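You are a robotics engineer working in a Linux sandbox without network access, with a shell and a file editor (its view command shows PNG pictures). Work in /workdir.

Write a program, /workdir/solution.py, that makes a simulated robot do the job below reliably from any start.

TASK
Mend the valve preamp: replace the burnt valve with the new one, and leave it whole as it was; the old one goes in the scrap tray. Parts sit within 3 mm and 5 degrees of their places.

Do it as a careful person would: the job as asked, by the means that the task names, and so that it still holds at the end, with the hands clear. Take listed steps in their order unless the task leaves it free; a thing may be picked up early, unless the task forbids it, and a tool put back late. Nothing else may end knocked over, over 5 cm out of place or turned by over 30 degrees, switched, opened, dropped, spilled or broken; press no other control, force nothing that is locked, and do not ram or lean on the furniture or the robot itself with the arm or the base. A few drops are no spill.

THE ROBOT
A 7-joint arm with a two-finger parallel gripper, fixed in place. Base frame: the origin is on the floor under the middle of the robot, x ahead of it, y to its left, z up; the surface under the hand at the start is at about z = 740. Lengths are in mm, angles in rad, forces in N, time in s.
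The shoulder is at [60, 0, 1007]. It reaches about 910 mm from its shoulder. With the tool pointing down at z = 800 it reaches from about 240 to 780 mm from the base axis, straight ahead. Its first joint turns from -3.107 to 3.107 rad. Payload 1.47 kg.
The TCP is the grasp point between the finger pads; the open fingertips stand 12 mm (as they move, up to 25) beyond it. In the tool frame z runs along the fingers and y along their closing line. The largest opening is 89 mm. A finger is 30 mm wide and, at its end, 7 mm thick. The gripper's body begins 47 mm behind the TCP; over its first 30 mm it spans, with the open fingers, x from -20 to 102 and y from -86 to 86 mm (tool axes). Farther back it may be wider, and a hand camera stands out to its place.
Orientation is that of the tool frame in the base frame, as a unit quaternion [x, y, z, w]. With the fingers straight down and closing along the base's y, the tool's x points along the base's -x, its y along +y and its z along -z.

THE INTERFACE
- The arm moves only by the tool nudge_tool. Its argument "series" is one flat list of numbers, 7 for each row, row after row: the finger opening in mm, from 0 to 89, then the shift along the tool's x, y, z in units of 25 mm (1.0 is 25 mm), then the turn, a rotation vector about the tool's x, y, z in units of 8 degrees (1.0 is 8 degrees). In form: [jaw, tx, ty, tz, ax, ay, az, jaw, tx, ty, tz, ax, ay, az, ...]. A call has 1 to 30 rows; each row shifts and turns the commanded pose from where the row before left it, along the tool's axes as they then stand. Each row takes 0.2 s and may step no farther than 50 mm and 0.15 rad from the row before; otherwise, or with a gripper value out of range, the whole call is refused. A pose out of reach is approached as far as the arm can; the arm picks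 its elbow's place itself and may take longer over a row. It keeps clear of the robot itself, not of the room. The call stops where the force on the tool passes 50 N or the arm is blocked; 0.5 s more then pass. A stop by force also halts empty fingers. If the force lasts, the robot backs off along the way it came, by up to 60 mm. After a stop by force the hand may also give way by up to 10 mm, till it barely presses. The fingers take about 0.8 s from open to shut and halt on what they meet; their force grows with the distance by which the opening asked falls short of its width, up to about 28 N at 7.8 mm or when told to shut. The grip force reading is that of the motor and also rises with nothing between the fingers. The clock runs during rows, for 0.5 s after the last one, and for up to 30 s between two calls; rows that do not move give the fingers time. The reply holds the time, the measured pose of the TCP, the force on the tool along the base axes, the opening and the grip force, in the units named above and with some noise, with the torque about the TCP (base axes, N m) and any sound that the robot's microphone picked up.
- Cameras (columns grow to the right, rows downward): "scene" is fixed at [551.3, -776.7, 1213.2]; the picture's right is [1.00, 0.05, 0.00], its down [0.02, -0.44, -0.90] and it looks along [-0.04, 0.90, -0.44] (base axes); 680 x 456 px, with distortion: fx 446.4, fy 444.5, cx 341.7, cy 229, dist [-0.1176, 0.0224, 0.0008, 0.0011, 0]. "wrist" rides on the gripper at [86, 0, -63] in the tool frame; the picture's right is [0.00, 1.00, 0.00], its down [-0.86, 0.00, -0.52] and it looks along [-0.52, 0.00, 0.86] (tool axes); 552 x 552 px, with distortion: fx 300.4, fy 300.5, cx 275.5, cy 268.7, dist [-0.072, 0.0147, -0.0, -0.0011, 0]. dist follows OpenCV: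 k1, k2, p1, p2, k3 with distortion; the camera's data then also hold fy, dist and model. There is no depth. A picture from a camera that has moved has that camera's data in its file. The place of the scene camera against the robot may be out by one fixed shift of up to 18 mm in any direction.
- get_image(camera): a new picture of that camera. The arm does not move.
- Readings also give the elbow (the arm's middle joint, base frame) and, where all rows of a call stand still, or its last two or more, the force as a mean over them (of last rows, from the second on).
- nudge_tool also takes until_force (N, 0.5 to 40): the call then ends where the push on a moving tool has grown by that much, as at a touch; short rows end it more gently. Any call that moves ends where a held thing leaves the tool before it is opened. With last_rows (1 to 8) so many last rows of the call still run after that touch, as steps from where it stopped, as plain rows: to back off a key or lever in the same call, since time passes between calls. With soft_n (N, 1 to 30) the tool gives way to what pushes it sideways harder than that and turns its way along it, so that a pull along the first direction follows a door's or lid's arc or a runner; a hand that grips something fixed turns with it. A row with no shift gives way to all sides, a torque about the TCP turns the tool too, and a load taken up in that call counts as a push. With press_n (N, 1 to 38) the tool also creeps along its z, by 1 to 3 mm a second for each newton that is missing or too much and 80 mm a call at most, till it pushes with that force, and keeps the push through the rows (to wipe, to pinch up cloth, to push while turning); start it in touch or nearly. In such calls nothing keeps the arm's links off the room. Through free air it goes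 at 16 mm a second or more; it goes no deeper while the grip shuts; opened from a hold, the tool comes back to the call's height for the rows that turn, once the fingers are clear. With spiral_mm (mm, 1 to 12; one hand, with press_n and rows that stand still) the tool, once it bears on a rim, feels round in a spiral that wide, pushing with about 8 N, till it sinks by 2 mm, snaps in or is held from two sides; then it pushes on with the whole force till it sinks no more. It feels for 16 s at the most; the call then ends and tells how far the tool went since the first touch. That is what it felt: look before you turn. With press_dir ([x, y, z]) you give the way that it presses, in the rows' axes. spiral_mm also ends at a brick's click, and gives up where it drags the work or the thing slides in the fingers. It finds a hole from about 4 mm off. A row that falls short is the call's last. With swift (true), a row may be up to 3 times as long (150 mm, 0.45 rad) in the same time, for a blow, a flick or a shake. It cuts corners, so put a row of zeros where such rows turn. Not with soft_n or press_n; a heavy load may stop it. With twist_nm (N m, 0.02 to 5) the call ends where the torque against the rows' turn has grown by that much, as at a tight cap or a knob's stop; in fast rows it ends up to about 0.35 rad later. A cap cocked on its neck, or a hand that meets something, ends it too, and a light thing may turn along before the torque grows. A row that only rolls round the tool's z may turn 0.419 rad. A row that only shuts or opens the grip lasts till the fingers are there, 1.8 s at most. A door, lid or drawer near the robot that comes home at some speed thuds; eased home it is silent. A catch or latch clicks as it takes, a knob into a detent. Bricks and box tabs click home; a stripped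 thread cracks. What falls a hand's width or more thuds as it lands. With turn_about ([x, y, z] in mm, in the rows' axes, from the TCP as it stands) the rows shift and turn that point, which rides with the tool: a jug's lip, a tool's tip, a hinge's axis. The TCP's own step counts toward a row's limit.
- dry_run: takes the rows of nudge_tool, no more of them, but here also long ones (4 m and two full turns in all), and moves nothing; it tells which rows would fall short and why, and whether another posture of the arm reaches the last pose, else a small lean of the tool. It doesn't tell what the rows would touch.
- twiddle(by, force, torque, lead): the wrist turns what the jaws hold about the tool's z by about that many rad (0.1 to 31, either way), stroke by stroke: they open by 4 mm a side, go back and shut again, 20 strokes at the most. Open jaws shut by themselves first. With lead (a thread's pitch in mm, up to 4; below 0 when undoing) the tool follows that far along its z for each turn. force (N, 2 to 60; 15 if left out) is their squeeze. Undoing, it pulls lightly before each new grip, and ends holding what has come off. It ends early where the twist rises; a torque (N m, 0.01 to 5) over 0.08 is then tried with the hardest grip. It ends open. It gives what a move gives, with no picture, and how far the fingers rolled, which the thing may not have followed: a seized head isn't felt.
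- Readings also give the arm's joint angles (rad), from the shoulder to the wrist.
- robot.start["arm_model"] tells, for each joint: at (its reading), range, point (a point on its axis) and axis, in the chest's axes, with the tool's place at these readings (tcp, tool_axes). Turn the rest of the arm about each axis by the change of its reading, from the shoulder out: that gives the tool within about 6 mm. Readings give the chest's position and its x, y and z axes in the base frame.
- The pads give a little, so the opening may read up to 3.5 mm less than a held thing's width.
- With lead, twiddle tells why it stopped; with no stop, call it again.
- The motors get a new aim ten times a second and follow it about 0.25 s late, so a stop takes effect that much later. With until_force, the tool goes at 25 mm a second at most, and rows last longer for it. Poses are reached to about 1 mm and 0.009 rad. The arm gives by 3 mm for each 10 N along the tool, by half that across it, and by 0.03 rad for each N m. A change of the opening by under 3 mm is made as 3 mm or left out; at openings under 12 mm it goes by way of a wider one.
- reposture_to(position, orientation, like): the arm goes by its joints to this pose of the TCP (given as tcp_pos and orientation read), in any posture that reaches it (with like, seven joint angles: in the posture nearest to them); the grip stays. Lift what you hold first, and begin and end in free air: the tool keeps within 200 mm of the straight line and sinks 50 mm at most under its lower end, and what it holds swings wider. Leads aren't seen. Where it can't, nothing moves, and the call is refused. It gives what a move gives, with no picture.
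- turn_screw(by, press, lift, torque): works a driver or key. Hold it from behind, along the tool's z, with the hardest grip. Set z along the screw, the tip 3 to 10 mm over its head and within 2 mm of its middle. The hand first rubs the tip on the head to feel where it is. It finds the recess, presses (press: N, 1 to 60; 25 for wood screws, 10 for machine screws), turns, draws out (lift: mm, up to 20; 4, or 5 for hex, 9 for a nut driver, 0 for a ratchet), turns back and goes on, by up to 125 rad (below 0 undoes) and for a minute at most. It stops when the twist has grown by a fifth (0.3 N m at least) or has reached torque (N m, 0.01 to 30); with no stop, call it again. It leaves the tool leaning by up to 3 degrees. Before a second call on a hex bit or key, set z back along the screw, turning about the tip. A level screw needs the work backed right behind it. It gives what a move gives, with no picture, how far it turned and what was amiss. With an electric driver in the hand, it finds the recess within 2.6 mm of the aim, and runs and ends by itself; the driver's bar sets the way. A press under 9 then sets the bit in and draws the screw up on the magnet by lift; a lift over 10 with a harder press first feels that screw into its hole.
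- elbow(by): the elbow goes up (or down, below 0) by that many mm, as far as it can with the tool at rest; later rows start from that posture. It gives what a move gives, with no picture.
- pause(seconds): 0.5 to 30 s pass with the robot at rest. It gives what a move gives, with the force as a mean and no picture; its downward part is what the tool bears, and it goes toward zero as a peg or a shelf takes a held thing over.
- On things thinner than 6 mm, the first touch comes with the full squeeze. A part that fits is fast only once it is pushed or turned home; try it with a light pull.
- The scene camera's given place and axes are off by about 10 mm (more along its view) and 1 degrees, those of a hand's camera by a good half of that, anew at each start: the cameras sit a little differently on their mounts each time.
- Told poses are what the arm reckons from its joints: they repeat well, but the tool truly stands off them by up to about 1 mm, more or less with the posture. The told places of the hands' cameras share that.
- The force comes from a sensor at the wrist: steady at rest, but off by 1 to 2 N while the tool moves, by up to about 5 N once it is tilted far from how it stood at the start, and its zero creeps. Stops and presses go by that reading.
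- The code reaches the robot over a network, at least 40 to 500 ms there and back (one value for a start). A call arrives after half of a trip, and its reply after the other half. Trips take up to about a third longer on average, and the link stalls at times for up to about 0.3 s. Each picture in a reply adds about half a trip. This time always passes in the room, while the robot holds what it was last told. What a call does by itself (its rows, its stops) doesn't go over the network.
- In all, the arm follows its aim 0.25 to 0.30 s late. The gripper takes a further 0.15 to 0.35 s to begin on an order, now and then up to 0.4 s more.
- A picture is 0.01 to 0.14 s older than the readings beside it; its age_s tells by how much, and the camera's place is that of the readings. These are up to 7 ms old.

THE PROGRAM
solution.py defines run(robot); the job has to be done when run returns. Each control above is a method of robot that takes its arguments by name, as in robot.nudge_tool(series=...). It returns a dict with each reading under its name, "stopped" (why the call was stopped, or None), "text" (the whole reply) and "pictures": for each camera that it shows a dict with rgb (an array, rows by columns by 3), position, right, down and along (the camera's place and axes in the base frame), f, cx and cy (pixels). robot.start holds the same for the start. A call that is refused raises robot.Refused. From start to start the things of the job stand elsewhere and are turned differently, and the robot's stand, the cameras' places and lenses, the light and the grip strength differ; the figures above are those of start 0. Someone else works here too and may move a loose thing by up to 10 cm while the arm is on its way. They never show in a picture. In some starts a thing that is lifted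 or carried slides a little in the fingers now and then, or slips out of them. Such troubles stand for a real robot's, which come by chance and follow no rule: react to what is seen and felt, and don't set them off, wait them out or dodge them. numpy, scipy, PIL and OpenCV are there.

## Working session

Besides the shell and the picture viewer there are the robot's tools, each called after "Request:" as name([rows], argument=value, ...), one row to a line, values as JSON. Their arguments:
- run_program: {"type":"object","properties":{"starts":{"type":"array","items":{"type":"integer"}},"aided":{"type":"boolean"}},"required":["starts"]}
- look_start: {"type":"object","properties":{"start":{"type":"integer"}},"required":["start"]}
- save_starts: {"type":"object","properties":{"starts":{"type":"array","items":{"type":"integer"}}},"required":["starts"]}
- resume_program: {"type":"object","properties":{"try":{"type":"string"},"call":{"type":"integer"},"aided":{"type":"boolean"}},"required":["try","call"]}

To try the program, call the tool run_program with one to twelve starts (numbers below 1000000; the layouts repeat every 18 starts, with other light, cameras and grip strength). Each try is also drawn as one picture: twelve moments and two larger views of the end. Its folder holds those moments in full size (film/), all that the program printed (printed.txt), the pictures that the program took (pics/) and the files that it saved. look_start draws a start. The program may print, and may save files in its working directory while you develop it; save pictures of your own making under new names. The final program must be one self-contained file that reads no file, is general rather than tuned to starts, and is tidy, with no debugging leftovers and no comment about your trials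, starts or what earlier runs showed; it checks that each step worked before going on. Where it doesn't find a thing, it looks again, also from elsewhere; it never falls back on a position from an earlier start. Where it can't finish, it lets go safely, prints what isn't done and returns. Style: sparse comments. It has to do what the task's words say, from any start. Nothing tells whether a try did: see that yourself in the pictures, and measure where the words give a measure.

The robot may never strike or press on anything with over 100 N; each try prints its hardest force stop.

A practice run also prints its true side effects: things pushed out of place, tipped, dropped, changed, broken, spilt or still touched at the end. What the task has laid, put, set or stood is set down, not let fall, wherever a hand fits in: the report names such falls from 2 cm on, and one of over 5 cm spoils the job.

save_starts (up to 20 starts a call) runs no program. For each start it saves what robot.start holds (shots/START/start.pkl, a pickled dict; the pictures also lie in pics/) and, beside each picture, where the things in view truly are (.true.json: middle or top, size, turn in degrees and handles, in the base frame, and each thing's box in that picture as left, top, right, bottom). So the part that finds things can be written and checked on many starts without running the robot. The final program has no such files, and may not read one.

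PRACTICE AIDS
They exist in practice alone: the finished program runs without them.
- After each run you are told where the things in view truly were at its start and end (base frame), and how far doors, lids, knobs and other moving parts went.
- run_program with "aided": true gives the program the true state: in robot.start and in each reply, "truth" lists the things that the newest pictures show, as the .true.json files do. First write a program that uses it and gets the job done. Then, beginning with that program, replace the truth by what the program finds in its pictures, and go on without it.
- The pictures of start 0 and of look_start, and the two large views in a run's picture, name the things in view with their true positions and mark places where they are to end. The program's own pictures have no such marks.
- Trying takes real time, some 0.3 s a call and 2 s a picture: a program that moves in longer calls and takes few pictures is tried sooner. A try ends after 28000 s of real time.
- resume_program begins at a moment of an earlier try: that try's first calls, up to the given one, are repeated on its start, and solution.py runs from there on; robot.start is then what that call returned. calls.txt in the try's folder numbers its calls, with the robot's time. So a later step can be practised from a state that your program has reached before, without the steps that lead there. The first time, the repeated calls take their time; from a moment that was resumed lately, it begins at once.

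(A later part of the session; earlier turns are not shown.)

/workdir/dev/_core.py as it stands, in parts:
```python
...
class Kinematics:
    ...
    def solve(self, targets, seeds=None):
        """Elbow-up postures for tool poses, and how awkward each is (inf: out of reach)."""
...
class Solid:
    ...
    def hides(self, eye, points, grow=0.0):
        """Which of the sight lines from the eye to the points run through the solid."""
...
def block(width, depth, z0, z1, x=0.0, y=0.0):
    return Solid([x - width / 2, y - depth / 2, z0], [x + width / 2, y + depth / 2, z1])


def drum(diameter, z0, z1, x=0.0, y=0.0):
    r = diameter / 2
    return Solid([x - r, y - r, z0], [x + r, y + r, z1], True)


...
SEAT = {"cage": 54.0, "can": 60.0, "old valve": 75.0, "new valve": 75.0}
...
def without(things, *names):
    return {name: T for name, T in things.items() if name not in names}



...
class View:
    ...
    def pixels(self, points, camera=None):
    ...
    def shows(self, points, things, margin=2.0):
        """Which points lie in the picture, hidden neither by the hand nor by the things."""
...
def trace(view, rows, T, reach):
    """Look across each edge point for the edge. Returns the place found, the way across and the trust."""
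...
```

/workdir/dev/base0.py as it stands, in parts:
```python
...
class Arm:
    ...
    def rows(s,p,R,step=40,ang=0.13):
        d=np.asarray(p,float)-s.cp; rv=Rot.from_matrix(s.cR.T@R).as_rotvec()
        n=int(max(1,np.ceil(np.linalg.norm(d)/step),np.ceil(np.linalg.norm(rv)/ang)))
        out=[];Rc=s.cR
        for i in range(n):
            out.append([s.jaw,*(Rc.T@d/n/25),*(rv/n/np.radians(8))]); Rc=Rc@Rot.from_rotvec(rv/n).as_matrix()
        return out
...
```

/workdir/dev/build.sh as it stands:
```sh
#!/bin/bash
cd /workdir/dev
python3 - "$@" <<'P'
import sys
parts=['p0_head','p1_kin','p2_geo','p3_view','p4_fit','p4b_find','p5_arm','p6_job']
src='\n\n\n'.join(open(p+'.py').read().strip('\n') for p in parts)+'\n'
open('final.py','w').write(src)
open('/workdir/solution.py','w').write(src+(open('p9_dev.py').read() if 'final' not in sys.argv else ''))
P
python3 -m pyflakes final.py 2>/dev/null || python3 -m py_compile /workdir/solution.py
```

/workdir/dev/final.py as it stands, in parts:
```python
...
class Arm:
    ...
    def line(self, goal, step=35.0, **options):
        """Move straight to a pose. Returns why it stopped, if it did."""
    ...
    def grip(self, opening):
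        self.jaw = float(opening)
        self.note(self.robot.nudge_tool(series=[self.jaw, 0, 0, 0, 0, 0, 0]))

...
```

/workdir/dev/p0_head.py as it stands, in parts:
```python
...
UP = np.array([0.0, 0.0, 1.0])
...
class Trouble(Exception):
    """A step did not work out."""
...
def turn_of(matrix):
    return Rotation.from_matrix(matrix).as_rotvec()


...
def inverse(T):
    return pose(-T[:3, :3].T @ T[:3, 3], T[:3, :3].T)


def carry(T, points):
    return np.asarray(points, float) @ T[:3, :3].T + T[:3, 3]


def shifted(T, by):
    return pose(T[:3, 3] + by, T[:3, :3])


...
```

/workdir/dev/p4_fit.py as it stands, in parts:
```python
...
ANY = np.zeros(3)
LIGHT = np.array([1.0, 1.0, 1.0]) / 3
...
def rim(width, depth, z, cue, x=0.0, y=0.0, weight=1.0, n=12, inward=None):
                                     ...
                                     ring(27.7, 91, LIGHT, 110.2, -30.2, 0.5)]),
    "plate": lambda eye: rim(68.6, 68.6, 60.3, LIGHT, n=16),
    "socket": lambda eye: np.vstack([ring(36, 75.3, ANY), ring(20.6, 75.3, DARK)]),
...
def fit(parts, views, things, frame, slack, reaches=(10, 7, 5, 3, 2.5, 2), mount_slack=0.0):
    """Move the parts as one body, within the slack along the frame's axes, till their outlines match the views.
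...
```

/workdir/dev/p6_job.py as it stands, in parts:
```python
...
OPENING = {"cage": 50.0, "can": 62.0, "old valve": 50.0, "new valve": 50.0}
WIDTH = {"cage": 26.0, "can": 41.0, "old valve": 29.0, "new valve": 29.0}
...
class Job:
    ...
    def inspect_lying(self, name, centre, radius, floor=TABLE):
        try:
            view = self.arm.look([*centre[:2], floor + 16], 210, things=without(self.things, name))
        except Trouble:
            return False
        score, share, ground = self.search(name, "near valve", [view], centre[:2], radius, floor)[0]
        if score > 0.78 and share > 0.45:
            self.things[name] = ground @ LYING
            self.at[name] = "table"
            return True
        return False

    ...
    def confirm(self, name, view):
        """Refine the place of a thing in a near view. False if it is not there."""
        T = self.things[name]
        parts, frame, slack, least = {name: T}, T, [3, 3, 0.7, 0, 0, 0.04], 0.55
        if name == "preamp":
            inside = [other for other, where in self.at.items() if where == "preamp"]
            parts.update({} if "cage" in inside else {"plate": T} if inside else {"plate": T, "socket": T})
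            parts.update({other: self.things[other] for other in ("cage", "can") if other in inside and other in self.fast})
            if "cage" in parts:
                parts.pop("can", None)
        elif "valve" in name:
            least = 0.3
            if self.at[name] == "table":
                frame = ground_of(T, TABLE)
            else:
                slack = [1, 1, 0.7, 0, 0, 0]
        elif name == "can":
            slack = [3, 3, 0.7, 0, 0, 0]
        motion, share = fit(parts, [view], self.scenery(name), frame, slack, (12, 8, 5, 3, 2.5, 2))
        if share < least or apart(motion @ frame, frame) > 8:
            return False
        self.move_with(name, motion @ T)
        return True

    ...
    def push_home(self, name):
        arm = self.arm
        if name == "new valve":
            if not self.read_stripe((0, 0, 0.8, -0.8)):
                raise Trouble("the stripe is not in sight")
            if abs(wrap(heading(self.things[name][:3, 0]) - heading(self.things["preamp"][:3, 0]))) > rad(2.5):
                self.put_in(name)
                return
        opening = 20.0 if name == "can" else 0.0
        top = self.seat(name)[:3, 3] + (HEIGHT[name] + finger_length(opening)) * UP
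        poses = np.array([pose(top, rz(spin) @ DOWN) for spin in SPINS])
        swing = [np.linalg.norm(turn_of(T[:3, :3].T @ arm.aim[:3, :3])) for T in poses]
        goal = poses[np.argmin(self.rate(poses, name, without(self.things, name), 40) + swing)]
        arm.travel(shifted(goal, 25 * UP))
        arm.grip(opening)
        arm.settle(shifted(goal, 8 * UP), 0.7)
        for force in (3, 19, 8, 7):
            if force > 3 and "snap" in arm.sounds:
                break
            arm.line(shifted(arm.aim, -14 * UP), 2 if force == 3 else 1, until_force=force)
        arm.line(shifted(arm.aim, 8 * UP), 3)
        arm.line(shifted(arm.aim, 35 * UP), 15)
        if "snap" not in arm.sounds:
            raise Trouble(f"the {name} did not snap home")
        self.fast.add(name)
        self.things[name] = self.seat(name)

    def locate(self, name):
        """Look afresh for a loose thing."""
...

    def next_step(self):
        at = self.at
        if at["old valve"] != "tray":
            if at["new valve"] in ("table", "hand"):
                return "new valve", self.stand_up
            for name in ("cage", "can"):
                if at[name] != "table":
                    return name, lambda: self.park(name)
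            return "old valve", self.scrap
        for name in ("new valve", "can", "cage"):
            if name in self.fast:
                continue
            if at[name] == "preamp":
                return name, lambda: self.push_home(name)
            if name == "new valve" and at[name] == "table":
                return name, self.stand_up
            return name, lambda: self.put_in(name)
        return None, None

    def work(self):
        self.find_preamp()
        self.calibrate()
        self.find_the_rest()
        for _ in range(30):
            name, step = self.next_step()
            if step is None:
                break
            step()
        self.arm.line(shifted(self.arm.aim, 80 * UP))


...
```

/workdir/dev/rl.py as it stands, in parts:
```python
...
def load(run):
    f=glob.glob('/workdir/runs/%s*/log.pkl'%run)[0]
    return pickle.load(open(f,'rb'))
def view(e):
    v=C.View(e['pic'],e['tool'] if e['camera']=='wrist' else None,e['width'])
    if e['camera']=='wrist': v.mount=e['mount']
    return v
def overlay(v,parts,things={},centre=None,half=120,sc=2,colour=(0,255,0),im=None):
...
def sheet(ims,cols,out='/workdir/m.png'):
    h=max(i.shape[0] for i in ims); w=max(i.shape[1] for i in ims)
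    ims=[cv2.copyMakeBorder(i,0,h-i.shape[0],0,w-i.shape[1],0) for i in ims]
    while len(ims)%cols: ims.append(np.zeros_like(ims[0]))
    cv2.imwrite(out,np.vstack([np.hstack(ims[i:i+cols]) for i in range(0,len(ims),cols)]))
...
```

Request:
run_program(starts=[0], aided=true)

```text
start 0: the program ran to its end; ended at 144 s after 90 calls; force stops 0; side effects: none; picture: runs/015_start0/film.png
truly, at the start (base frame, mm): valve preamp middle [442.0, -6.0, 792.0], turned -105.0 degrees; new valve middle [485.0, 259.0, 755.0], turned -69.0 degrees; shield can middle [444.0, 45.0, 843.0], turned -105.0 degrees; guard cage middle [444.0, 45.0, 855.0], turned -105.0 degrees; scrap tray top [601.0, -271.0, 744.0], turned -67.0 degrees; valve holder middle [590.0, 220.0, 751.0], turned -90.0 degrees
truly, at the end (base frame, mm): valve preamp middle [442.0, -6.0, 792.0], turned -105.0 degrees; new valve middle [590.0, 220.0, 788.0], turned -69.0 degrees; shield can middle [424.0, 425.0, 783.0], turned -105.0 degrees; guard cage middle [366.0, -444.0, 801.0], turned -105.0 degrees; burnt valve middle [444.0, 45.0, 841.0], turned -105.0 degrees; scrap tray top [601.0, -271.0, 744.0], turned -67.0 degrees; valve holder middle [590.0, 220.0, 751.0], turned -90.0 degrees; scrap tray middle [601.0, -271.0, 752.0], turned -67.0 degrees; preamp leaflet middle [867.0, 27.0, 873.0], turned -71.0 degrees
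ol changed by as much as was aske
   release(table) cage [ 365.9 -443.5  740.3] yaw -105.1 tilt 0.1 [0.0s]
== park(can) t=106 call 67
   plan(can,table) tilt -0 spin 30 target [424.4 426.  740. ] yaw -105.3 tilt 0.0 [3.9s]
== pick(can) t=106 call 67
      [71] picture #12
   confirm(preamp) True share 0.94 moved [-0.8  1.   1.2] 0.4 [0.0s]
      [76] nudge_tool [443.5  47.4 893.4] F [ 0.3 -0.2 -0.2] w 40.4 heard pop | 
   plan(can,table) tilt -0 spin 30 target [424.4 426.  740. ] yaw -105.3 tilt 0.0 [0.1s]
      [80] picture #13
   follow() share 0.90 (first 0.90) moved [0.2 0.2 0.6] rot [ 0.  -0.1  0. ] middle [425.4 425.  829.2] | truth [425.0, 423.0, 828.0] yaw -105.0 tilt 0 [0.5s]
== lower() t=128 call 80
      [84] nudge_tool [424.5 427.  816.5] F [0.4 0.  0.5] w 40.4 heard None | stopped in row 7: the force on the tool changed by as much as was aske
   release(table) can [424.7 426.8 741.3] yaw -105.2 tilt 0.1 [0.0s]
== scrap() t=138 call 86
   plan(old valve,tray) tilt 45 spin 75 target [ 617.6 -253.   760.4] yaw -52.2 tilt 91.7 [0.5s]
== pick(old valve) t=138 call 86
      [90] picture #14
   confirm(preamp) False share 0.53 moved [0. 0. 0.] 0.0 [0.0s]
   !! pick(old valve): the preamp is not where it was
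   !! scrap(): the preamp is not where it was
Traceback (most recent call last):
  File "solution.py", line 1423, in run
    try: _run(STATE['spy'])
         ~~~~^^^^^^^^^^^^^^
  File "solution.py", line 1360, in run
    Job(robot).work()
    ~~~~~~~~~~~~~~~^^
  File "solution.py", line 1355, in work
    step()
    ~~~~^^
  File "solution.py", line 1393, in g
    try: r = f(self, *a, **k)
             ~^^^^^^^^^^^^^^^
  File "solution.py", line 1250, in scrap
    self.transfer(name, holds, "tray", lambda G: [
    ~~~~~~~~~~~~~^^^^^^^^^^^^^^^^^^^^^^^^^^^^^^^^^
  File "solution.py", line 1225, in transfer
    self.pick(name, grasp)
    ~~~~~~~~~^^^^^^^^^^^^^
  File "solution.py", line 1393, in g
    try: r = f(self, *a, **k)
             ~^^^^^^^^^^^^^^^
  File "solution.py", line 1156, in pick
    raise Trouble(f"the {thing} is not where it was")
<run_path>.Trouble: the preamp is not where it was
END t=144 calls 90 pics 15 cpu 26
```

```bash
cd /workdir; cat runs/015_start0/printed.txt | head -70; rm -f m.png; python3 dev/rl.py 015_start0 4 0.9 7 8 9 10 11 12 13 14
```

```text
== find_preamp() t=0 call 0
      [1] picture #0
      [4] picture #1
      [6] picture #2
      [8] picture #3
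      [10] picture #4
      [12] picture #5
      [14] picture #6
   calibrate() share 0.85 mount [-8.4  1.2 -0.1] [ 0.2 -0.2 -0.3] preamp [444.4  46.1 740. ] yaw -105.3 tilt 0.0 | truth [444.0, 45.0, 855.0] yaw -105.0 tilt 0 [0.7s]
== find_the_rest() t=24 call 14
   search(leaflet,leaflet) 0.78 0.96 [776.5  -4.6] -70 | 0.56 0.52 [ 813.1 -106.7] -70 [2.5s]
   search(tray,tray) 0.93 0.98 [ 597.2 -269.1] 113 | 0.81 0.17 [ 611.4 -278.4] 59 | truth [601.0, -271.0, 752.0] yaw -67.0 tilt 0 [1.1s]
   search(holder,holder) 0.91 1.00 [590.8 221. ] -0 | 0.70 0.45 [592.4 175.2] 5 | truth [590.0, 220.0, 751.0] yaw -90.0 tilt 0 [0.9s]
== hunt(new valve) t=24 call 14
   search(new valve,valve) 0.93 0.62 [484.7 261.2] -143 | 0.81 0.41 [494.9 257.7] -104 | truth [485.0, 259.0, 755.0] yaw -69.0 tilt 92 [2.9s]
      [17] picture #7
   search(new valve,near valve) 0.98 0.79 [484.5 261. ] -146 | 0.84 0.39 [485.5 261.7] 32 | truth [485.0, 259.0, 755.0] yaw -69.0 tilt 92 [2.4s]
== stand_up() t=36 call 17
   plan(new valve,holder) tilt 45 spin 0 target [590.8 221.  762. ] yaw -60.0 tilt 0.0 [0.2s]
== pick(new valve) t=36 call 17
      [22] picture #8
   confirm(new valve) True share 0.66 moved [-0.5 -2.8 -0.1] 0.3 [0.0s]
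   plan(new valve,holder) tilt 45 spin -0 target [590.8 221.  762. ] yaw -60.0 tilt 0.0 [0.1s]
      [33] picture #9
   follow() share 0.73 (first 0.73) moved [-0.3  0.4  0.2] rot [ 0.   0.1 -0. ] middle [590.4 221.3 830.2] | truth [589.0, 222.0, 829.0] yaw -69.0 tilt 1 [0.7s]
   confirm(holder) True share 1.00 moved [ 0.4 -1.9 -0. ] -0.1 [0.0s]
== lower() t=61 call 33
      [41] nudge_tool [598.9 205.6 812.2] F [ 0.1 -0.4  0.4] w 27.9 heard None | stopped in row 13: the force on the tool changed by as much as was ask
   release(holder) new valve [591.4 219.4 763.4] yaw -59.9 tilt 0.1 [0.0s]
== park(cage) t=74 call 43
   plan(cage,table) tilt -0 spin 90 target [ 364.4 -443.9  740. ] yaw -105.3 tilt 0.0 [0.6s]
== pick(cage) t=74 call 43
      [47] picture #10
   confirm(preamp) True share 0.93 moved [ 0.1 -0.1  0.2] 0.0 [0.0s]
      [52] nudge_tool [444.6  46.2 939.5] F [ 0.4 -0.2 -1.6] w 26.0 heard pop | 
   plan(cage,table) tilt -0 spin 90 target [ 364.4 -443.9  740. ] yaw -105.3 tilt 0.0 [0.1s]
      [57] picture #11
   follow() share 0.77 (first 0.77) moved [-0.5 -1.1  0.8] rot [-0.6  0.   0.1] middle [ 363.5 -443.5  846.4] | truth [364.0, -443.0, 846.0] yaw -105.0 tilt 0 [0.5s]
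== lower() t=93 call 57
      [65] nudge_tool [ 365.7 -444.1  868.8] F [0.4 0.1 0.2] w 26.0 heard None | stopped in row 8: the force on the tool changed by as much as was aske
   release(table) cage [ 365.9 -443.5  740.3] yaw -105.1 tilt 0.1 [0.0s]
== park(can) t=106 call 67
   plan(can,table) tilt -0 spin 30 target [424.4 426.  740. ] yaw -105.3 tilt 0.0 [3.9s]
== pick(can) t=106 call 67
      [71] picture #12
   confirm(preamp) True share 0.94 moved [-0.8  1.   1.2] 0.4 [0.0s]
      [76] nudge_tool [443.5  47.4 893.4] F [ 0.3 -0.2 -0.2] w 40.4 heard pop | 
   plan(can,table) tilt -0 spin 30 target [424.4 426.  740. ] yaw -105.3 tilt 0.0 [0.1s]
      [80] picture #13
   follow() share 0.90 (first 0.90) moved [0.2 0.2 0.6] rot [ 0.  -0.1  0. ] middle [425.4 425.  829.2] | truth [425.0, 423.0, 828.0] yaw -105.0 tilt 0 [0.5s]
== lower() t=128 call 80
      [84] nudge_tool [424.5 427.  816.5] F [0.4 0.  0.5] w 40.4 heard None | stopped in row 7: the force on the tool changed by as much as was aske
   release(table) can [424.7 426.8 741.3] yaw -105.2 tilt 0.1 [0.0s]
== scrap() t=138 call 86
   plan(old valve,tray) tilt 45 spin 75 target [ 617.6 -253.   760.4] yaw -52.2 tilt 91.7 [0.5s]
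== pick(old valve) t=138 call 86
      [90] picture #14
   confirm(preamp) False share 0.53 moved [0. 0. 0.] 0.0 [0.0s]
   !! pick(old valve): the preamp is not where it was
   !! scrap(): the preamp is not where it was
Traceback (most recent call last):
  File "solution.py", line 1423, in run
    try: _run(STATE['spy'])
         ~~~~^^^^^^^^^^^^^^
  File "solution.py", line 1360, in run
    Job(robot).work()
    ~~~~~~~~~~~~~~~^^
  File "solution.py", line 1355, in work
    step()
    ~~~~^^
```

View /workdir/m.png

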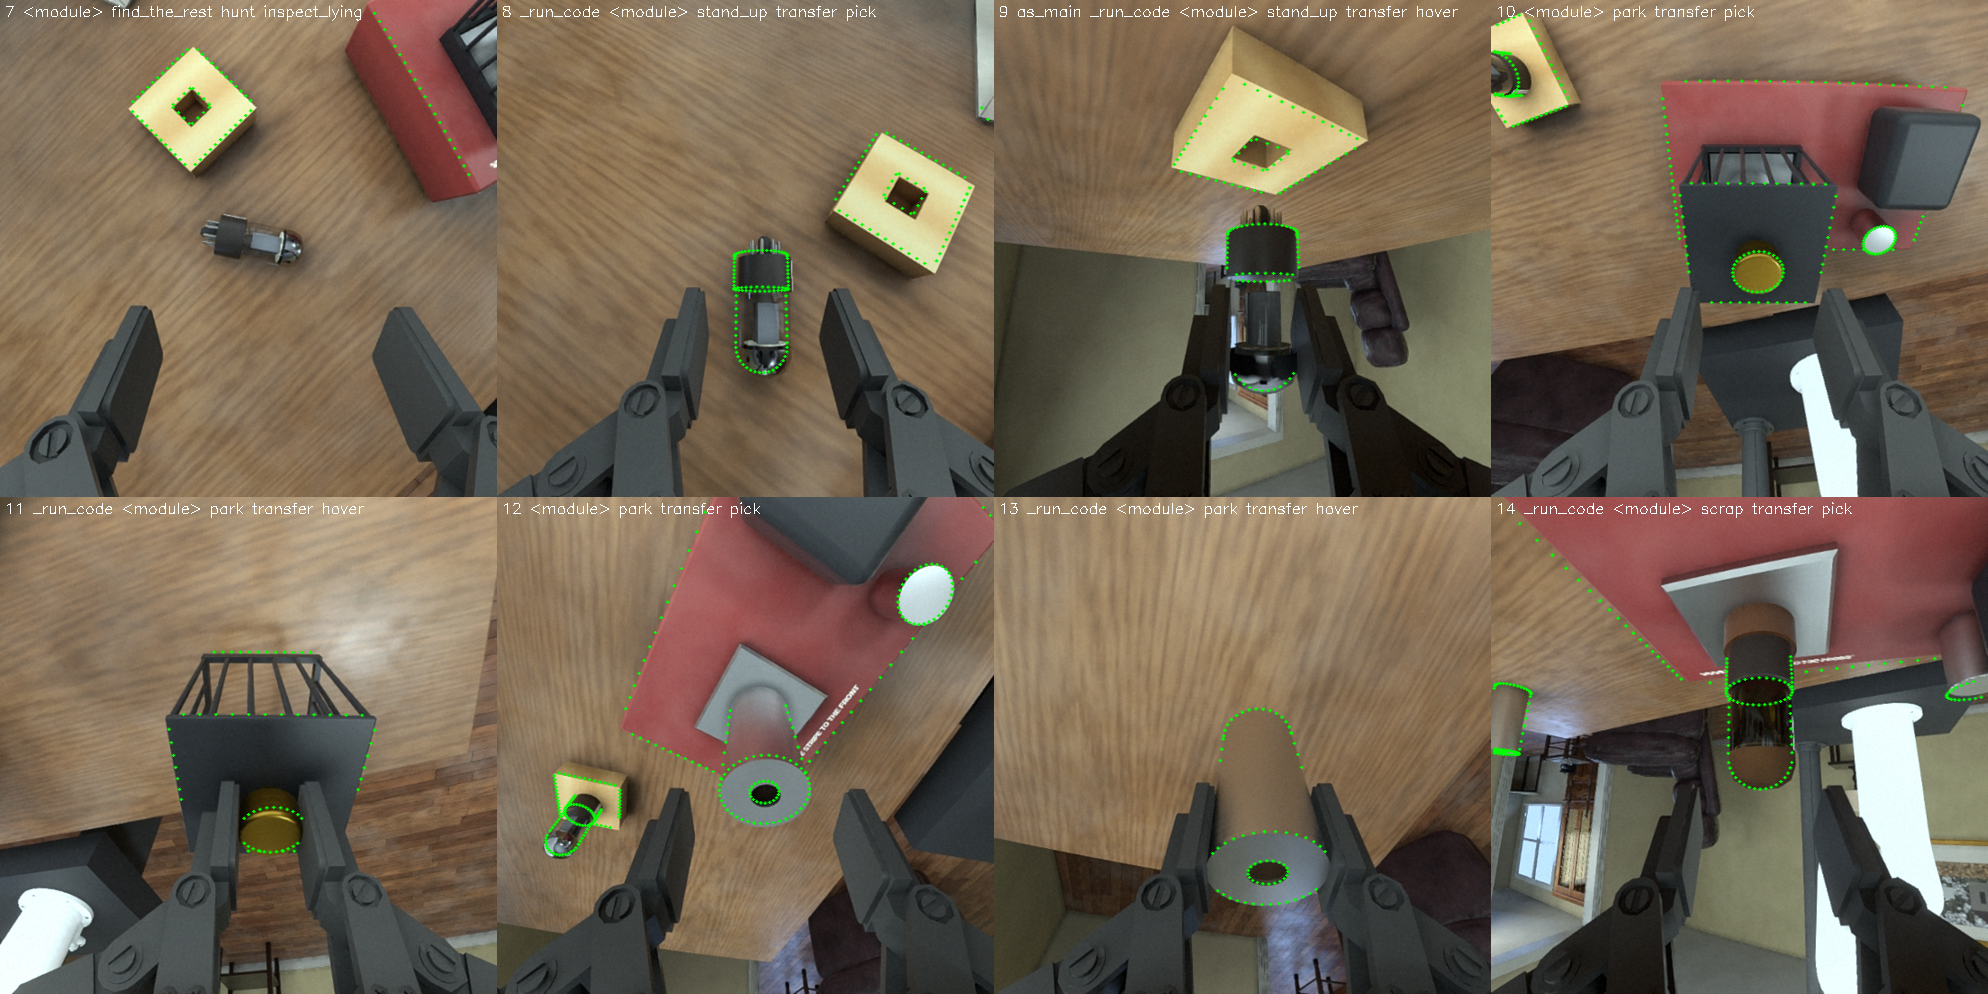

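```bash
cd /workdir; python3 - <<'E'
p='dev/p4_fit.py'; s=open(p).read()
s=s.replace('''"plate": lambda eye: rim(68.6, 68.6, 60.3, LIGHT, n=16),''','''"plate": lambda eye: np.vstack([rim(68.6, 68.6, 60.3, ANY, n=16), rim(68.6, 68.6, 54, LIGHT, n=16, inward=UP)]),''')
open(p,'w').write(s)
E
dev/build.sh; cat > dev/t11.py <<'E'
from rl import *
L=load('015_start0'); ims=[]
for i,names in((12,['preamp','plate','can']),(14,['preamp','plate']),(14,['preamp','plate','old valve'])):
    e=L[i]; v=view(e); P=L[10]['things']['preamp']; things={**e['things'],'preamp':P}
    parts={n:(C.shifted(P,C.SEAT[n]*C.UP) if n in C.SEAT else P) for n in names}
    M,s=C.fit(parts,[v],things,P,[3,3,.7,0,0,.04],(12,8,5,3,2.5,2)); print(s,(M@P-P)[:3,3],np.degrees(C.turn_of(M[:3,:3])))
    ims.append(overlay(v,{n:M@T for n,T in parts.items()},things,P[:3,3]+80*C.UP,130,3))
sheet(ims,3)
E
cd dev; rm -f ../m.png; python3 t11.py
```

```text
0.8799987773221103 [-0.78  0.96  1.34] [0.   0.   0.45]
0.607749380702259 [ 0.06 -0.58 -0.07] [0.   0.   0.13]
0.566582545544171 [ 0.2  -0.55  0.06] [0.   0.   0.15]
```

View /workdir/m.png

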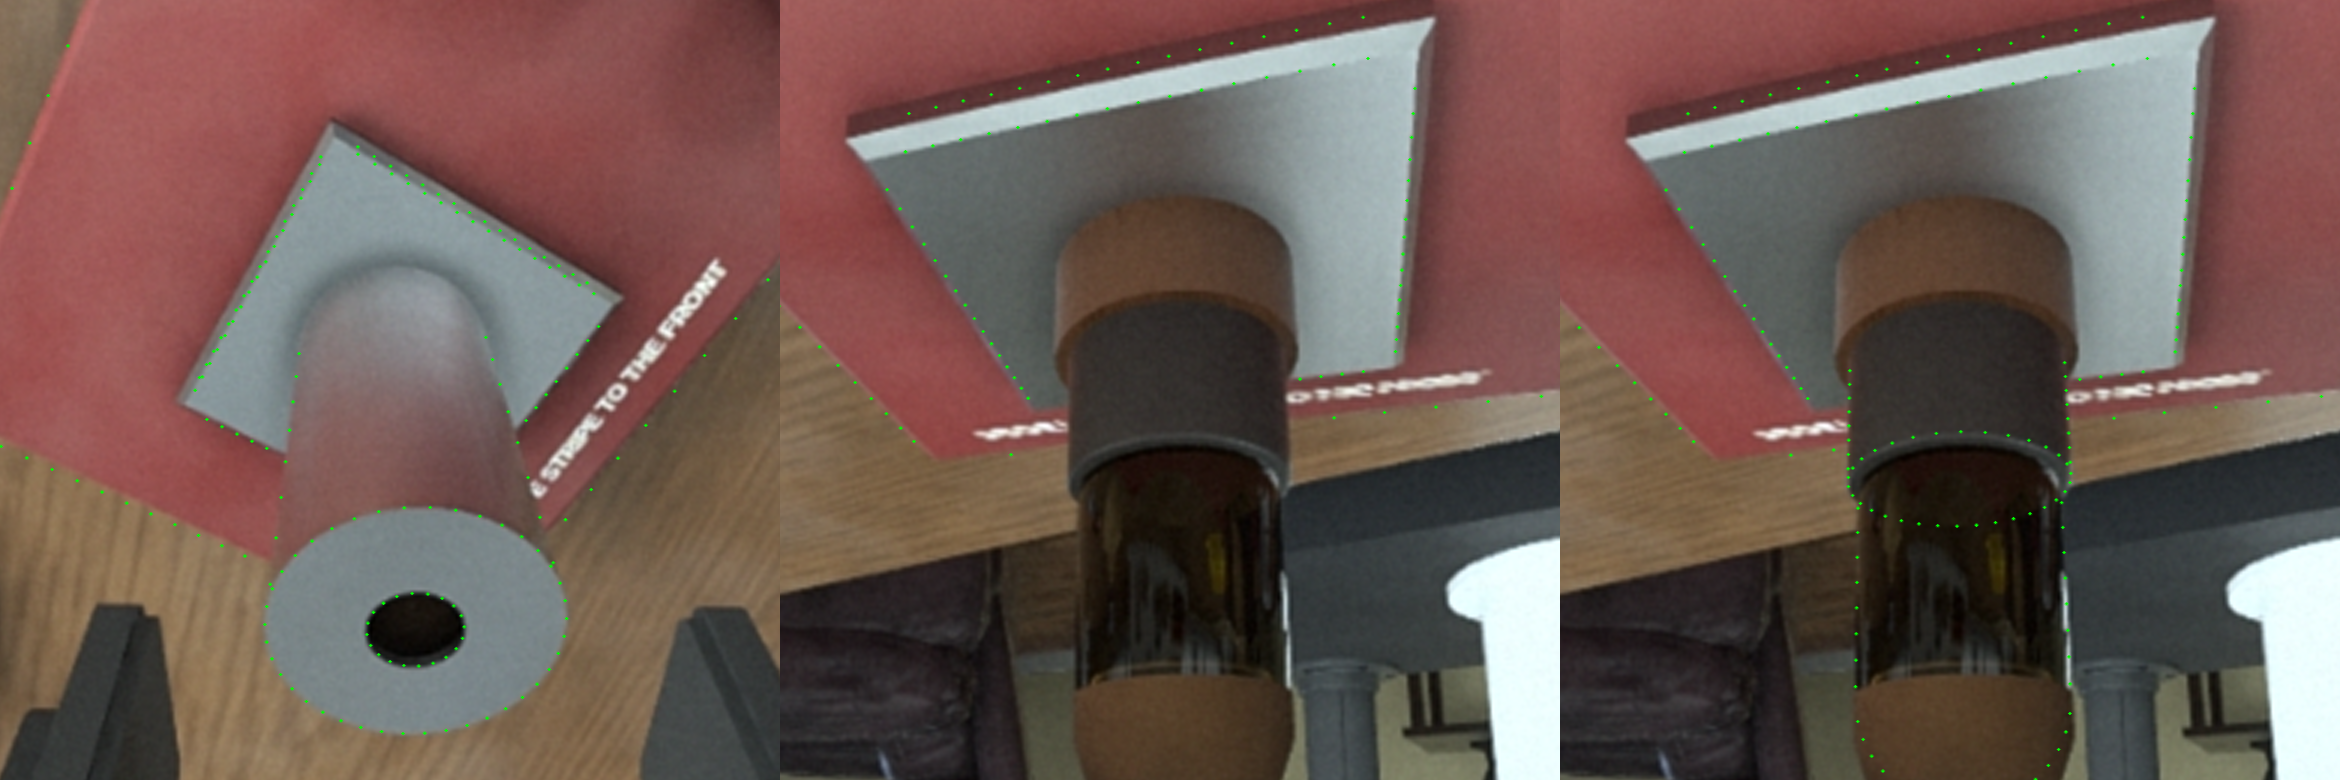

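```bash
cd /workdir/dev; cat >> rl.py <<'E'
def fit_dims(make,p0,obs,owner=lambda p:[],reaches=(8,6,4,3,2,2),prior=5.):
    p=np.array(p0,float)
    for reach in reaches:
        found=[]
        for v,T,things in obs:
            eye=C.carry(C.inverse(T),v.eye); rows=make(p,eye)
            seen=v.shows(C.carry(T,rows[:,:3]),things)
            for s in owner(p): seen&=~s.hides(eye,rows[:,:3],-0.35)
            if seen.sum(): found.append((v,T,eye,seen,*C.trace(v,rows[seen],T,reach)))
        def res(p): return np.concatenate([((v.pixels(C.carry(T,make(p,eye)[seen][:,:3]))-uv)*ac).sum(1) for v,T,eye,seen,uv,ac,tr in found])
        tr=np.concatenate([f[-1] for f in found]); r=res(p); J=np.array([res(p+0.01*e)-r for e in np.eye(len(p))]).T/0.01
        st=np.zeros(len(p))
        for sc in reach*np.array([1,.6,.4,.3,.3]):
            w=tr/(1+((r+J@st)/sc)**2)**2
            st=-np.linalg.solve(J.T@(J*w[:,None])+np.eye(len(p))/prior**2,J.T@(w*r))
        p+=st
    r=r+J@st
    return p,round(np.mean(np.abs(r)<1),2),round(np.median(np.abs(r)),2),len(r)
E
cat > t12.py <<'E'
from rl import *
L=load('015_start0'); P=L[10]['things']['preamp']
obs=[(view(L[i]),P,C.without(L[i]['things'],'preamp')) for i in (12,14)]
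print(fit_dims(lambda p,e:C.rim(p[0],p[0],p[1],C.LIGHT,p[2],p[3],n=16),[73,57.5,0,0],obs,lambda p:[C.block(68,68,54,60),C.drum(36,60,75)],(4,3,2,2)))
print(fit_dims(lambda p,e:C.rim(p[0],p[0],p[1],C.ANY,p[2],p[3],n=16),[68.6,60,0,0],obs,lambda p:[C.drum(36,60,75)],(2,2)))
print(fit_dims(lambda p,e:C.rim(p[0],p[0],54,C.DARK,p[1],p[2],n=16,inward=C.UP),[73,0,0],obs,lambda p:[C.block(p[0],p[0],54,57),C.drum(36,60,75)],(3,2,2)))
E
python3 t12.py
```

```text
(array([72.53, 56.69, -0.86, -0.97]), np.float64(0.98), np.float64(0.07), 93)
(array([70.52, 59.05, -0.24, -1.9 ]), np.float64(0.72), np.float64(0.17), 97)
(array([72.76, -0.56,  0.08]), np.float64(0.52), np.float64(0.97), 64)
```

```bash
cd /workdir; python3 - <<'E'
p='dev/p4_fit.py'; s=open(p).read()
s=s.replace('''np.vstack([rim(68.6, 68.6, 60.3, ANY, n=16), rim(68.6, 68.6, 54, LIGHT, n=16, inward=UP)]),''','''rim(72.5, 72.5, 57, LIGHT, n=16),''')
open(p,'w').write(s)
p='dev/p6_job.py'; s=open(p).read()
s=s.replace('''            step()
        self.arm.line''','''            try:
                step()
            except Trouble:
                self.recover(name)
        self.arm.line''')
s=s.replace('''    def next_step(self):''','''    def recover(self, name):
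        arm = self.arm
        if arm.held and arm.width < WIDTH[name] - 6:
            raise Trouble("lost")
        if not arm.held:
            arm.grip(OPENING[name])
        arm.line(shifted(arm.aim, 60 * UP), 10)
        if not arm.held:
            self.locate(name)

    def next_step(self):''')
s=s.replace("for _ in range(30):\n            name, step","for _ in range(16):\n            name, step")
open(p,'w').write(s)
E
dev/build.sh
```

```text
(no output)
```

Request:
run_program(starts=[0], aided=true)

```text
start 0: the program ran to its end; ended at 429 s after 292 calls; force stops 0; side effects: none; picture: runs/016_start0/film.png
truly, at the start (base frame, mm): valve preamp middle [442.0, -6.0, 792.0], turned -105.0 degrees; new valve middle [485.0, 259.0, 755.0], turned -69.0 degrees; shield can middle [444.0, 45.0, 843.0], turned -105.0 degrees; guard cage middle [444.0, 45.0, 855.0], turned -105.0 degrees; scrap tray top [601.0, -271.0, 744.0], turned -67.0 degrees; valve holder middle [590.0, 220.0, 751.0], turned -90.0 degrees
truly, at the end (base frame, mm): valve preamp middle [442.0, -6.0, 792.0], turned -105.0 degrees; shield can middle [444.0, 45.0, 843.0], turned -106.0 degrees; guard cage middle [444.0, 45.0, 855.0], turned -105.0 degrees; burnt valve middle [601.0, -278.0, 759.0], turned -52.0 degrees; scrap tray top [601.0, -271.0, 744.0], turned -67.0 degrees; valve holder middle [590.0, 220.0, 751.0], turned -90.0 degrees
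 6: the force on the tool changed by as much as was aske
   !! push_home(cage): the cage did not snap home
== recover(cage) t=371 call 254
== locate(cage) t=374 call 256
== relocate(preamp) t=374 call 256
      [258] picture #28
   search(preamp,preamp) 0.78 0.95 [443.8  45.7] -105 | 0.71 0.33 [446.9 -79.5] 88 [0.9s]
== push_home(cage) t=376 call 258
      [262] nudge_tool [443.9  45.6 941.2] F [ 1.  -0.3  0.6] w 0.0 heard None | stopped in row 6: the force on the tool changed by as much as was aske
      [263] nudge_tool [445.4  45.5 941. ] F [-0.6 -0.5  2.4] w 0.0 heard None | stopped in row 13: the force on the tool changed by as much as was ask
      [264] nudge_tool [444.2  45.8 941.2] F [ 1.  -0.3  1.5] w 0.0 heard None | stopped in row 6: the force on the tool changed by as much as was aske
      [265] nudge_tool [444.3  45.7 941.2] F [ 0.4 -0.8  1.3] w 0.0 heard None | stopped in row 6: the force on the tool changed by as much as was aske
   !! push_home(cage): the cage did not snap home
== recover(cage) t=391 call 267
== locate(cage) t=394 call 269
== relocate(preamp) t=394 call 269
      [271] picture #29
   search(preamp,preamp) 0.78 0.93 [443.8  45.7] -105 | 0.71 0.38 [446.  -79.9] 88 [0.9s]
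== push_home(cage) t=396 call 271
      [275] nudge_tool [444.2  45.8 941.2] F [ 0.1 -0.5  0.8] w 0.0 heard None | stopped in row 6: the force on the tool changed by as much as was aske
      [276] nudge_tool [445.3  45.7 941.5] F [-0.5 -0.5  2.2] w 0.0 heard None | stopped in row 13: the force on the tool changed by as much as was ask
      [277] nudge_tool [444.8  45.6 941.3] F [ 0.2 -0.5  1.3] w 0.0 heard None | stopped in row 6: the force on the tool changed by as much as was aske
      [278] nudge_tool [444.3  45.4 941.2] F [ 0.4 -0.6  0.8] w 0.0 heard None | stopped in row 6: the force on the tool changed by as much as was aske
   !! push_home(cage): the cage did not snap home
== recover(cage) t=411 call 280
== locate(cage) t=414 call 282
== relocate(preamp) t=414 call 282
      [284] picture #30
   search(preamp,preamp) 0.78 0.95 [443.8  45.9] -105 | 0.71 0.38 [446.1 -79.8] 88 [0.9s]
== push_home(cage) t=416 call 284
      [288] nudge_tool [444.3  46.4 941.1] F [ 0.5 -0.4  1.3] w 0.0 heard None | stopped in row 6: the force on the tool changed by as much as was aske
      [289] nudge_tool [445.7  46.3 941. ] F [ 0.3 -0.1  0.1] w 0.0 heard snap | stopped in row 14: the force on the tool changed by as much as was ask
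END t=429 calls 292 pics 31 cpu 35
```

```bash
cd /workdir; sed -n '48,400p' runs/016_start0/printed.txt | cut -c1-190
```

```text
   plan(can,table) tilt 0 spin 30 target [374.  406.4 740. ] yaw -105.4 tilt 0.0 [0.1s]
      [75] picture #13
   follow() share 0.91 (first 0.91) moved [-0.1 -0.2  0.8] rot [0. 0. 0.] middle [373.7 406.3 828.4] | truth [374.0, 405.0, 827.0] yaw -105.0 tilt 0 [0.6s]
== lower() t=122 call 75
      [79] nudge_tool [374.5 406.2 816.7] F [ 0.3 -0.4  1.1] w 40.4 heard None | stopped in row 6: the force on the tool changed by as much as was aske
   release(table) can [374.3 406.3 741.6] yaw -105.2 tilt 0.2 [0.0s]
== scrap() t=131 call 81
   plan(old valve,tray) tilt 45 spin 75 target [ 617.9 -252.8  760.4] yaw -52.2 tilt 91.7 [0.4s]
== pick(old valve) t=131 call 81
      [85] picture #14
   confirm(preamp) False share 0.54 moved [0. 0. 0.] 0.0 [0.0s]
   !! pick(old valve): the preamp is not where it was
   !! scrap(): the preamp is not where it was
== recover(old valve) t=137 call 85
== locate(old valve) t=140 call 87
== relocate(preamp) t=140 call 87
      [89] picture #15
   search(preamp,preamp) 0.94 0.94 [444.6  46.8] -106 | 0.69 0.35 [540.7 -26.8] 146 [0.8s]
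== scrap() t=142 call 89
   plan(old valve,tray) tilt 45 spin 75 target [ 607.7 -292.8  760.4] yaw -157.2 tilt 91.7 [0.4s]
== pick(old valve) t=142 call 89
      [93] picture #16
   confirm(preamp) True share 0.77 moved [-0.8  0.5 -0.3] 0.2 [0.0s]
      [98] nudge_tool [458.   38.9 879.8] F [-0.2 -0.2 -0.3] w 27.9 heard pop | 
   plan(old valve,tray) tilt 45 spin 75 target [ 617.9 -252.8  760.4] yaw -52.2 tilt 91.7 [0.1s]
      [102] picture #17
   follow() share 0.74 (first 0.60) moved [-0.1  1.2  0.7] rot [ 2.7 -0.6  0.1] middle [ 596.7 -269.   804.9] | truth [598.0, -268.0, 807.0] yaw -52.0 tilt 92 [0.5s]
   confirm(tray) True share 0.92 moved [-1.2 -2.9 -0.4] -0.2 [0.0s]
== lower() t=160 call 102
      [110] nudge_tool [ 579.1 -286.3  775.2] F [ 0.3 -0.3  1.1] w 27.9 heard None | stopped in row 9: the force on the tool changed by as much as was aske
   release(tray) old valve [ 617.  -256.2  758.5] yaw -52.5 tilt 91.9 [0.0s]
== put_in(new valve) t=173 call 112
      [115] picture #18
   confirm(holder) True share 1.00 moved [-0.3  1.   0.2] -0.0 [0.0s]
   confirm(new valve) True share 0.67 moved [ 0.1  0.1 -0. ] -0.0 [0.0s]
   stripe -7.5 contrast 0.91
   plan(new valve,preamp) tilt -0 spin -15 target [443.7  47.3 814.7] yaw -105.5 tilt 0.0 [0.7s]
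== pick(new valve) t=180 call 115
      [119] picture #19
   confirm(holder) True share 1.00 moved [-0.3  0.8  0.2] -0.0 [0.0s]
   confirm(new valve) True share 0.45 moved [-0.3  0.2  0. ] 0.0 [0.0s]
   plan(new valve,preamp) tilt -0 spin -15 target [443.7  47.3 814.7] yaw -105.5 tilt 0.0 [0.0s]
      [127] picture #20
   follow() share 0.64 (first 0.64) moved [-0.4 -0.2  0. ] rot [0.  0.2 0. ] middle [442.7  46.8 883.3] | truth [442.0, 45.0, 882.0] yaw -107.0 tilt 0 [0.8s]
   confirm(preamp) True share 0.88 moved [1.2 0.  0.2] 0.1 [0.0s]
== lower() t=194 call 127
      [131] nudge_tool [445.4  47.  872.2] F [ 0.  -0.2  0.6] w 28.3 heard None | stopped in row 12: the force on the tool changed by as much as was ask
   release(preamp) new valve [445.4  47.7 816.9] yaw -105.5 tilt 0.1 [0.0s]
== push_home(new valve) t=204 call 133
      [135] picture #21
   confirm(preamp) True share 0.76 moved [ 0.3 -2.5 -0.2] -0.5 [0.0s]
   confirm(new valve) True share 0.72 moved [0.5 0.5 0.3] -0.0 [0.0s]
   stripe -1.6 contrast 1.34
      [139] nudge_tool [445.4  44.9 905.6] F [ 0.6 -0.2  1. ] w 0.0 heard None | stopped in row 6: the force on the tool changed by as much as was aske
      [140] nudge_tool [448.5  45.9 905.9] F [-0.9  0.   3.1] w 0.0 heard None | stopped in row 13: the force on the tool changed by as much as was ask
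      [141] nudge_tool [449.3  46.2 905.8] F [ 0.1 -0.2  1.6] w 0.0 heard None | stopped in row 7: the force on the tool changed by as much as was aske
      [142] nudge_tool [448.8  46.4 905.7] F [ 0.6 -0.2  0.5] w 0.0 heard None | stopped in row 6: the force on the tool changed by as much as was aske
   !! push_home(new valve): the new valve did not snap home
== recover(new valve) t=224 call 144
== locate(new valve) t=228 call 146
== relocate(preamp) t=228 call 146
      [148] picture #22
   search(preamp,preamp) 0.72 0.89 [444.1  46.4] -105 | 0.71 0.33 [523.8 -40. ] 135 [1.2s]
== push_home(new valve) t=229 call 148
      [150] picture #23
   confirm(preamp) True share 0.76 moved [ 1.2 -1.4 -0.2] -0.6 [0.0s]
   confirm(new valve) True share 0.69 moved [-0.  -0.5  0.2] 0.0 [0.0s]
   stripe 0.8 contrast 1.34
      [154] nudge_tool [445.4  45.1 905.9] F [ 0.4 -0.1  0.4] w 0.0 heard None | stopped in row 6: the force on the tool changed by as much as was aske
      [155] nudge_tool [448.3  45.2 904.8] F [ 0.6 -0.4  0.4] w 0.0 heard snap | stopped in row 13: the force on the tool changed by as much as was ask
== put_in(can) t=243 call 157
   plan(can,preamp) tilt -0 spin 30 target [445.3  44.9 799.8] yaw -105.9 tilt 0.0 [0.4s]
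== pick(can) t=243 call 157
      [160] picture #24
   confirm(can) True share 0.76 moved [-0.1  0.9  0.4] 0.0 [0.0s]
   plan(can,preamp) tilt 0 spin 30 target [445.3  44.9 799.8] yaw -105.9 tilt 0.0 [0.0s]
      [169] picture #25
   follow() share 0.75 (first 0.75) moved [0.3 0.1 0.5] rot [-0.1  0.1  0. ] middle [445.2  44.3 952.2] | truth [445.0, 42.0, 951.0] yaw -106.0 tilt 0 [0.6s]
   confirm(preamp) True share 0.91 moved [-1.   1.2 -0. ] 0.4 [0.0s]
== lower() t=264 call 169
      [189] nudge_tool [444.9  46.8 891.6] F [ 0.8 -0.1  0.2] w 40.4 heard None | stopped in row 5: the force on the tool changed by as much as was aske
      [196] nudge_tool [446.   46.9 891.4] F [ 0.9 -0.8  1. ] w 40.4 heard None | stopped in row 5: the force on the tool changed by as much as was aske
      [203] nudge_tool [445.9  48.1 891.6] F [ 0.2 -0.2  0.3] w 40.4 heard None | stopped in row 6: the force on the tool changed by as much as was aske
      [208] nudge_tool [444.   47.6 877.7] F [ 0.  -0.7  1. ] w 40.4 heard None | stopped in row 12: the force on the tool changed by as much as was ask
   release(preamp) can [444.2  47.1 802.6] yaw -105.7 tilt 0.1 [0.0s]
== push_home(can) t=307 call 210
      [214] nudge_tool [444.7  45.8 912.1] F [ 0.2 -0.3  0.5] w 19.6 heard None | stopped in row 5: the force on the tool changed by as much as was aske
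      [215] nudge_tool [445.9  46.2 910.9] F [ 0.2 -0.7  0.2] w 19.6 heard snap | stopped in row 12: the force on the tool changed by as much as was ask
== put_in(cage) t=317 call 217
   plan(cage,preamp) tilt -0 spin 150 target [444.3  46.1 793.8] yaw -105.5 tilt 0.0 [0.1s]
== pick(cage) t=317 call 217
      [220] picture #26
   confirm(cage) True share 0.91 moved [-0.3  0.7  0. ] 0.0 [0.0s]
   plan(cage,preamp) tilt 0 spin 150 target [444.3  46.1 793.8] yaw -105.5 tilt 0.0 [0.0s]
      [229] picture #27
   follow() share 0.70 (first 0.47) moved [ 0.3  0.1 -0.6] rot [0.7 1.2 0.3] middle [443.6  44.9 973.6] | truth [444.0, 46.0, 974.0] yaw -105.0 tilt 0 [0.6s]
   confirm(preamp) True share 0.67 moved [-0.2 -0.4  0. ] 0.2 [0.0s]
== lower() t=336 call 229
      [243] nudge_tool [446.5  47.5 925.5] F [ 0.3 -0.5  1.1] w 25.6 heard None | stopped in row 9: the force on the tool changed by as much as was aske
   release(preamp) cage [444.5  44.9 795.4] yaw -104.9 tilt 0.2 [0.0s]
== push_home(cage) t=357 call 245
      [249] nudge_tool [444.1  45.5 941.3] F [ 0.6 -0.4  0.8] w 0.0 heard None | stopped in row 6: the force on the tool changed by as much as was aske
      [250] nudge_tool [445.7  45.3 941.4] F [ 0.1 -0.2  1.4] w 0.0 heard None | stopped in row 13: the force on the tool changed by as much as was ask
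      [251] nudge_tool [444.7  45.5 941.1] F [ 1.1 -0.1  1.3] w 0.0 heard None | stopped in row 6: the force on the tool changed by as much as was aske
      [252] nudge_tool [444.6  45.5 941.1] F [ 0.4 -0.1  1.1] w 0.0 heard None | stopped in row 6: the force on the tool changed by as much as was aske
   !! push_home(cage): the cage did not snap home
== recover(cage) t=371 call 254
== locate(cage) t=374 call 256
== relocate(preamp) t=374 call 256
      [258] picture #28
   search(preamp,preamp) 0.78 0.95 [443.8  45.7] -105 | 0.71 0.33 [446.9 -79.5] 88 [0.9s]
== push_home(cage) t=376 call 258
      [262] nudge_tool [443.9  45.6 941.2] F [ 1.  -0.3  0.6] w 0.0 heard None | stopped in row 6: the force on the tool changed by as much as was aske
      [263] nudge_tool [445.4  45.5 941. ] F [-0.6 -0.5  2.4] w 0.0 heard None | stopped in row 13: the force on the tool changed by as much as was ask
      [264] nudge_tool [444.2  45.8 941.2] F [ 1.  -0.3  1.5] w 0.0 heard None | stopped in row 6: the force on the tool changed by as much as was aske
      [265] nudge_tool [444.3  45.7 941.2] F [ 0.4 -0.8  1.3] w 0.0 heard None | stopped in row 6: the force on the tool changed by as much as was aske
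   !! push_home(cage): the cage did not snap home
== recover(cage) t=391 call 267
== locate(cage) t=394 call 269
== relocate(preamp) t=394 call 269
      [271] picture #29
   search(preamp,preamp) 0.78 0.93 [443.8  45.7] -105 | 0.71 0.38 [446.  -79.9] 88 [0.9s]
== push_home(cage) t=396 call 271
      [275] nudge_tool [444.2  45.8 941.2] F [ 0.1 -0.5  0.8] w 0.0 heard None | stopped in row 6: the force on the tool changed by as much as was aske
      [276] nudge_tool [445.3  45.7 941.5] F [-0.5 -0.5  2.2] w 0.0 heard None | stopped in row 13: the force on the tool changed by as much as was ask
      [277] nudge_tool [444.8  45.6 941.3] F [ 0.2 -0.5  1.3] w 0.0 heard None | stopped in row 6: the force on the tool changed by as much as was aske
      [278] nudge_tool [444.3  45.4 941.2] F [ 0.4 -0.6  0.8] w 0.0 heard None | stopped in row 6: the force on the tool changed by as much as was aske
   !! push_home(cage): the cage did not snap home
== recover(cage) t=411 call 280
== locate(cage) t=414 call 282
== relocate(preamp) t=414 call 282
      [284] picture #30
   search(preamp,preamp) 0.78 0.95 [443.8  45.9] -105 | 0.71 0.38 [446.1 -79.8] 88 [0.9s]
== push_home(cage) t=416 call 284
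      [288] nudge_tool [444.3  46.4 941.1] F [ 0.5 -0.4  1.3] w 0.0 heard None | stopped in row 6: the force on the tool changed by as much as was aske
      [289] nudge_tool [445.7  46.3 941. ] F [ 0.3 -0.1  0.1] w 0.0 heard snap | stopped in row 14: the force on the tool changed by as much as was ask
END t=429 calls 292 pics 31 cpu 35
```

View /workdir/runs/016_start0/film.png

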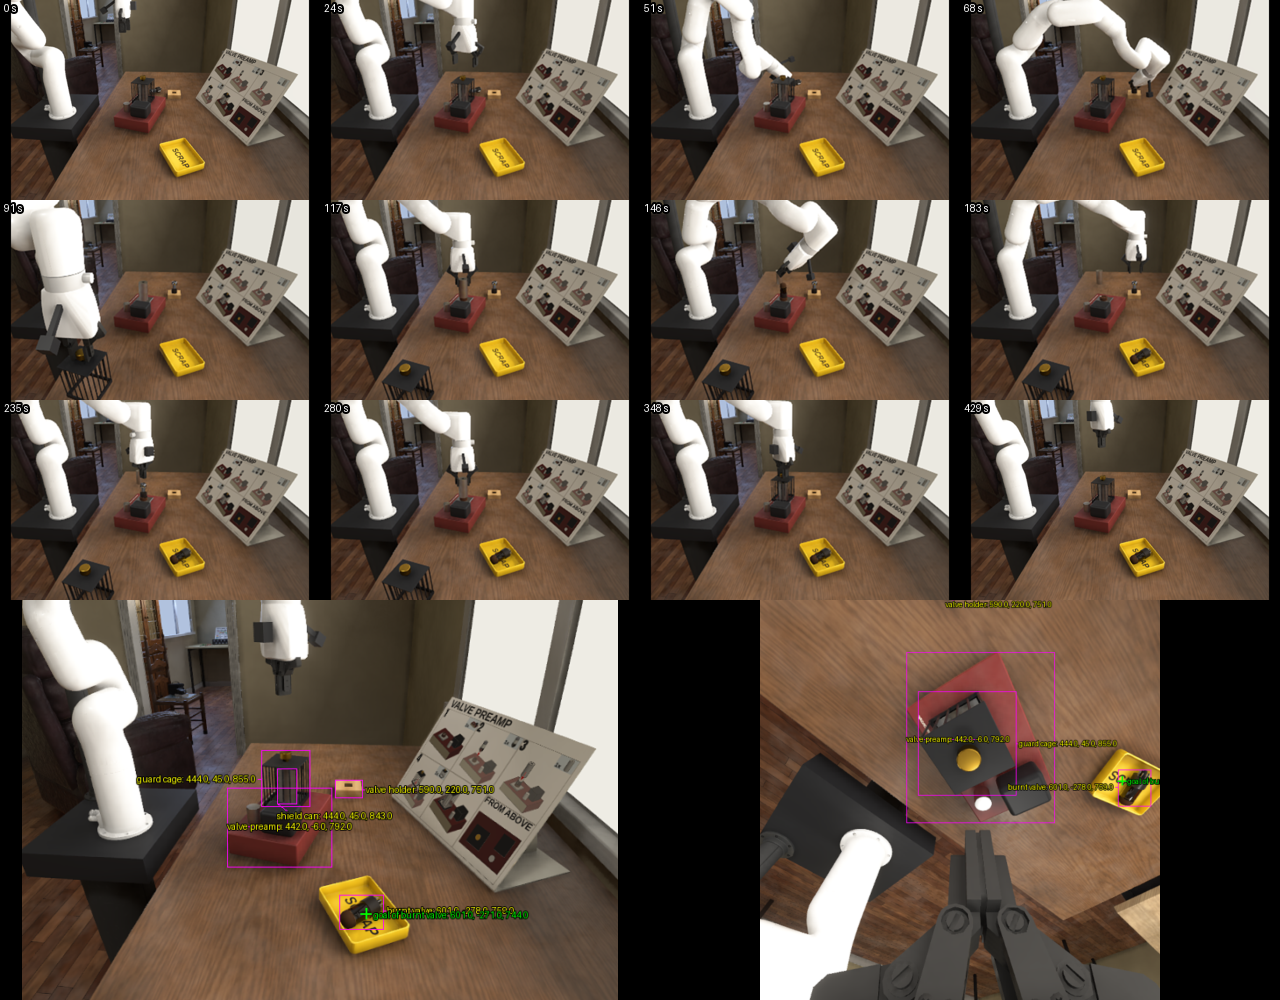

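```bash
cd /workdir; python3 - <<'E'
p='dev/p6_job.py'; s=open(p).read()
s=s.replace("for force in (3, 19, 8, 7):","for force in (3, 22, 26, 30):")
s=s.replace("arm.line(shifted(arm.aim, -14 * UP), 2 if force == 3 else 1, until_force=force)","arm.line(shifted(arm.aim, -22 * UP), 2 if force == 3 else 1, until_force=force)")
s=s.replace("[3, 3, 0.7, 0, 0, 0.04], 0.55","[3, 3, 0.7, 0, 0, 0.04], 0.45")
open(p,'w').write(s)
E
dev/build.sh
```

```text
(no output)
```

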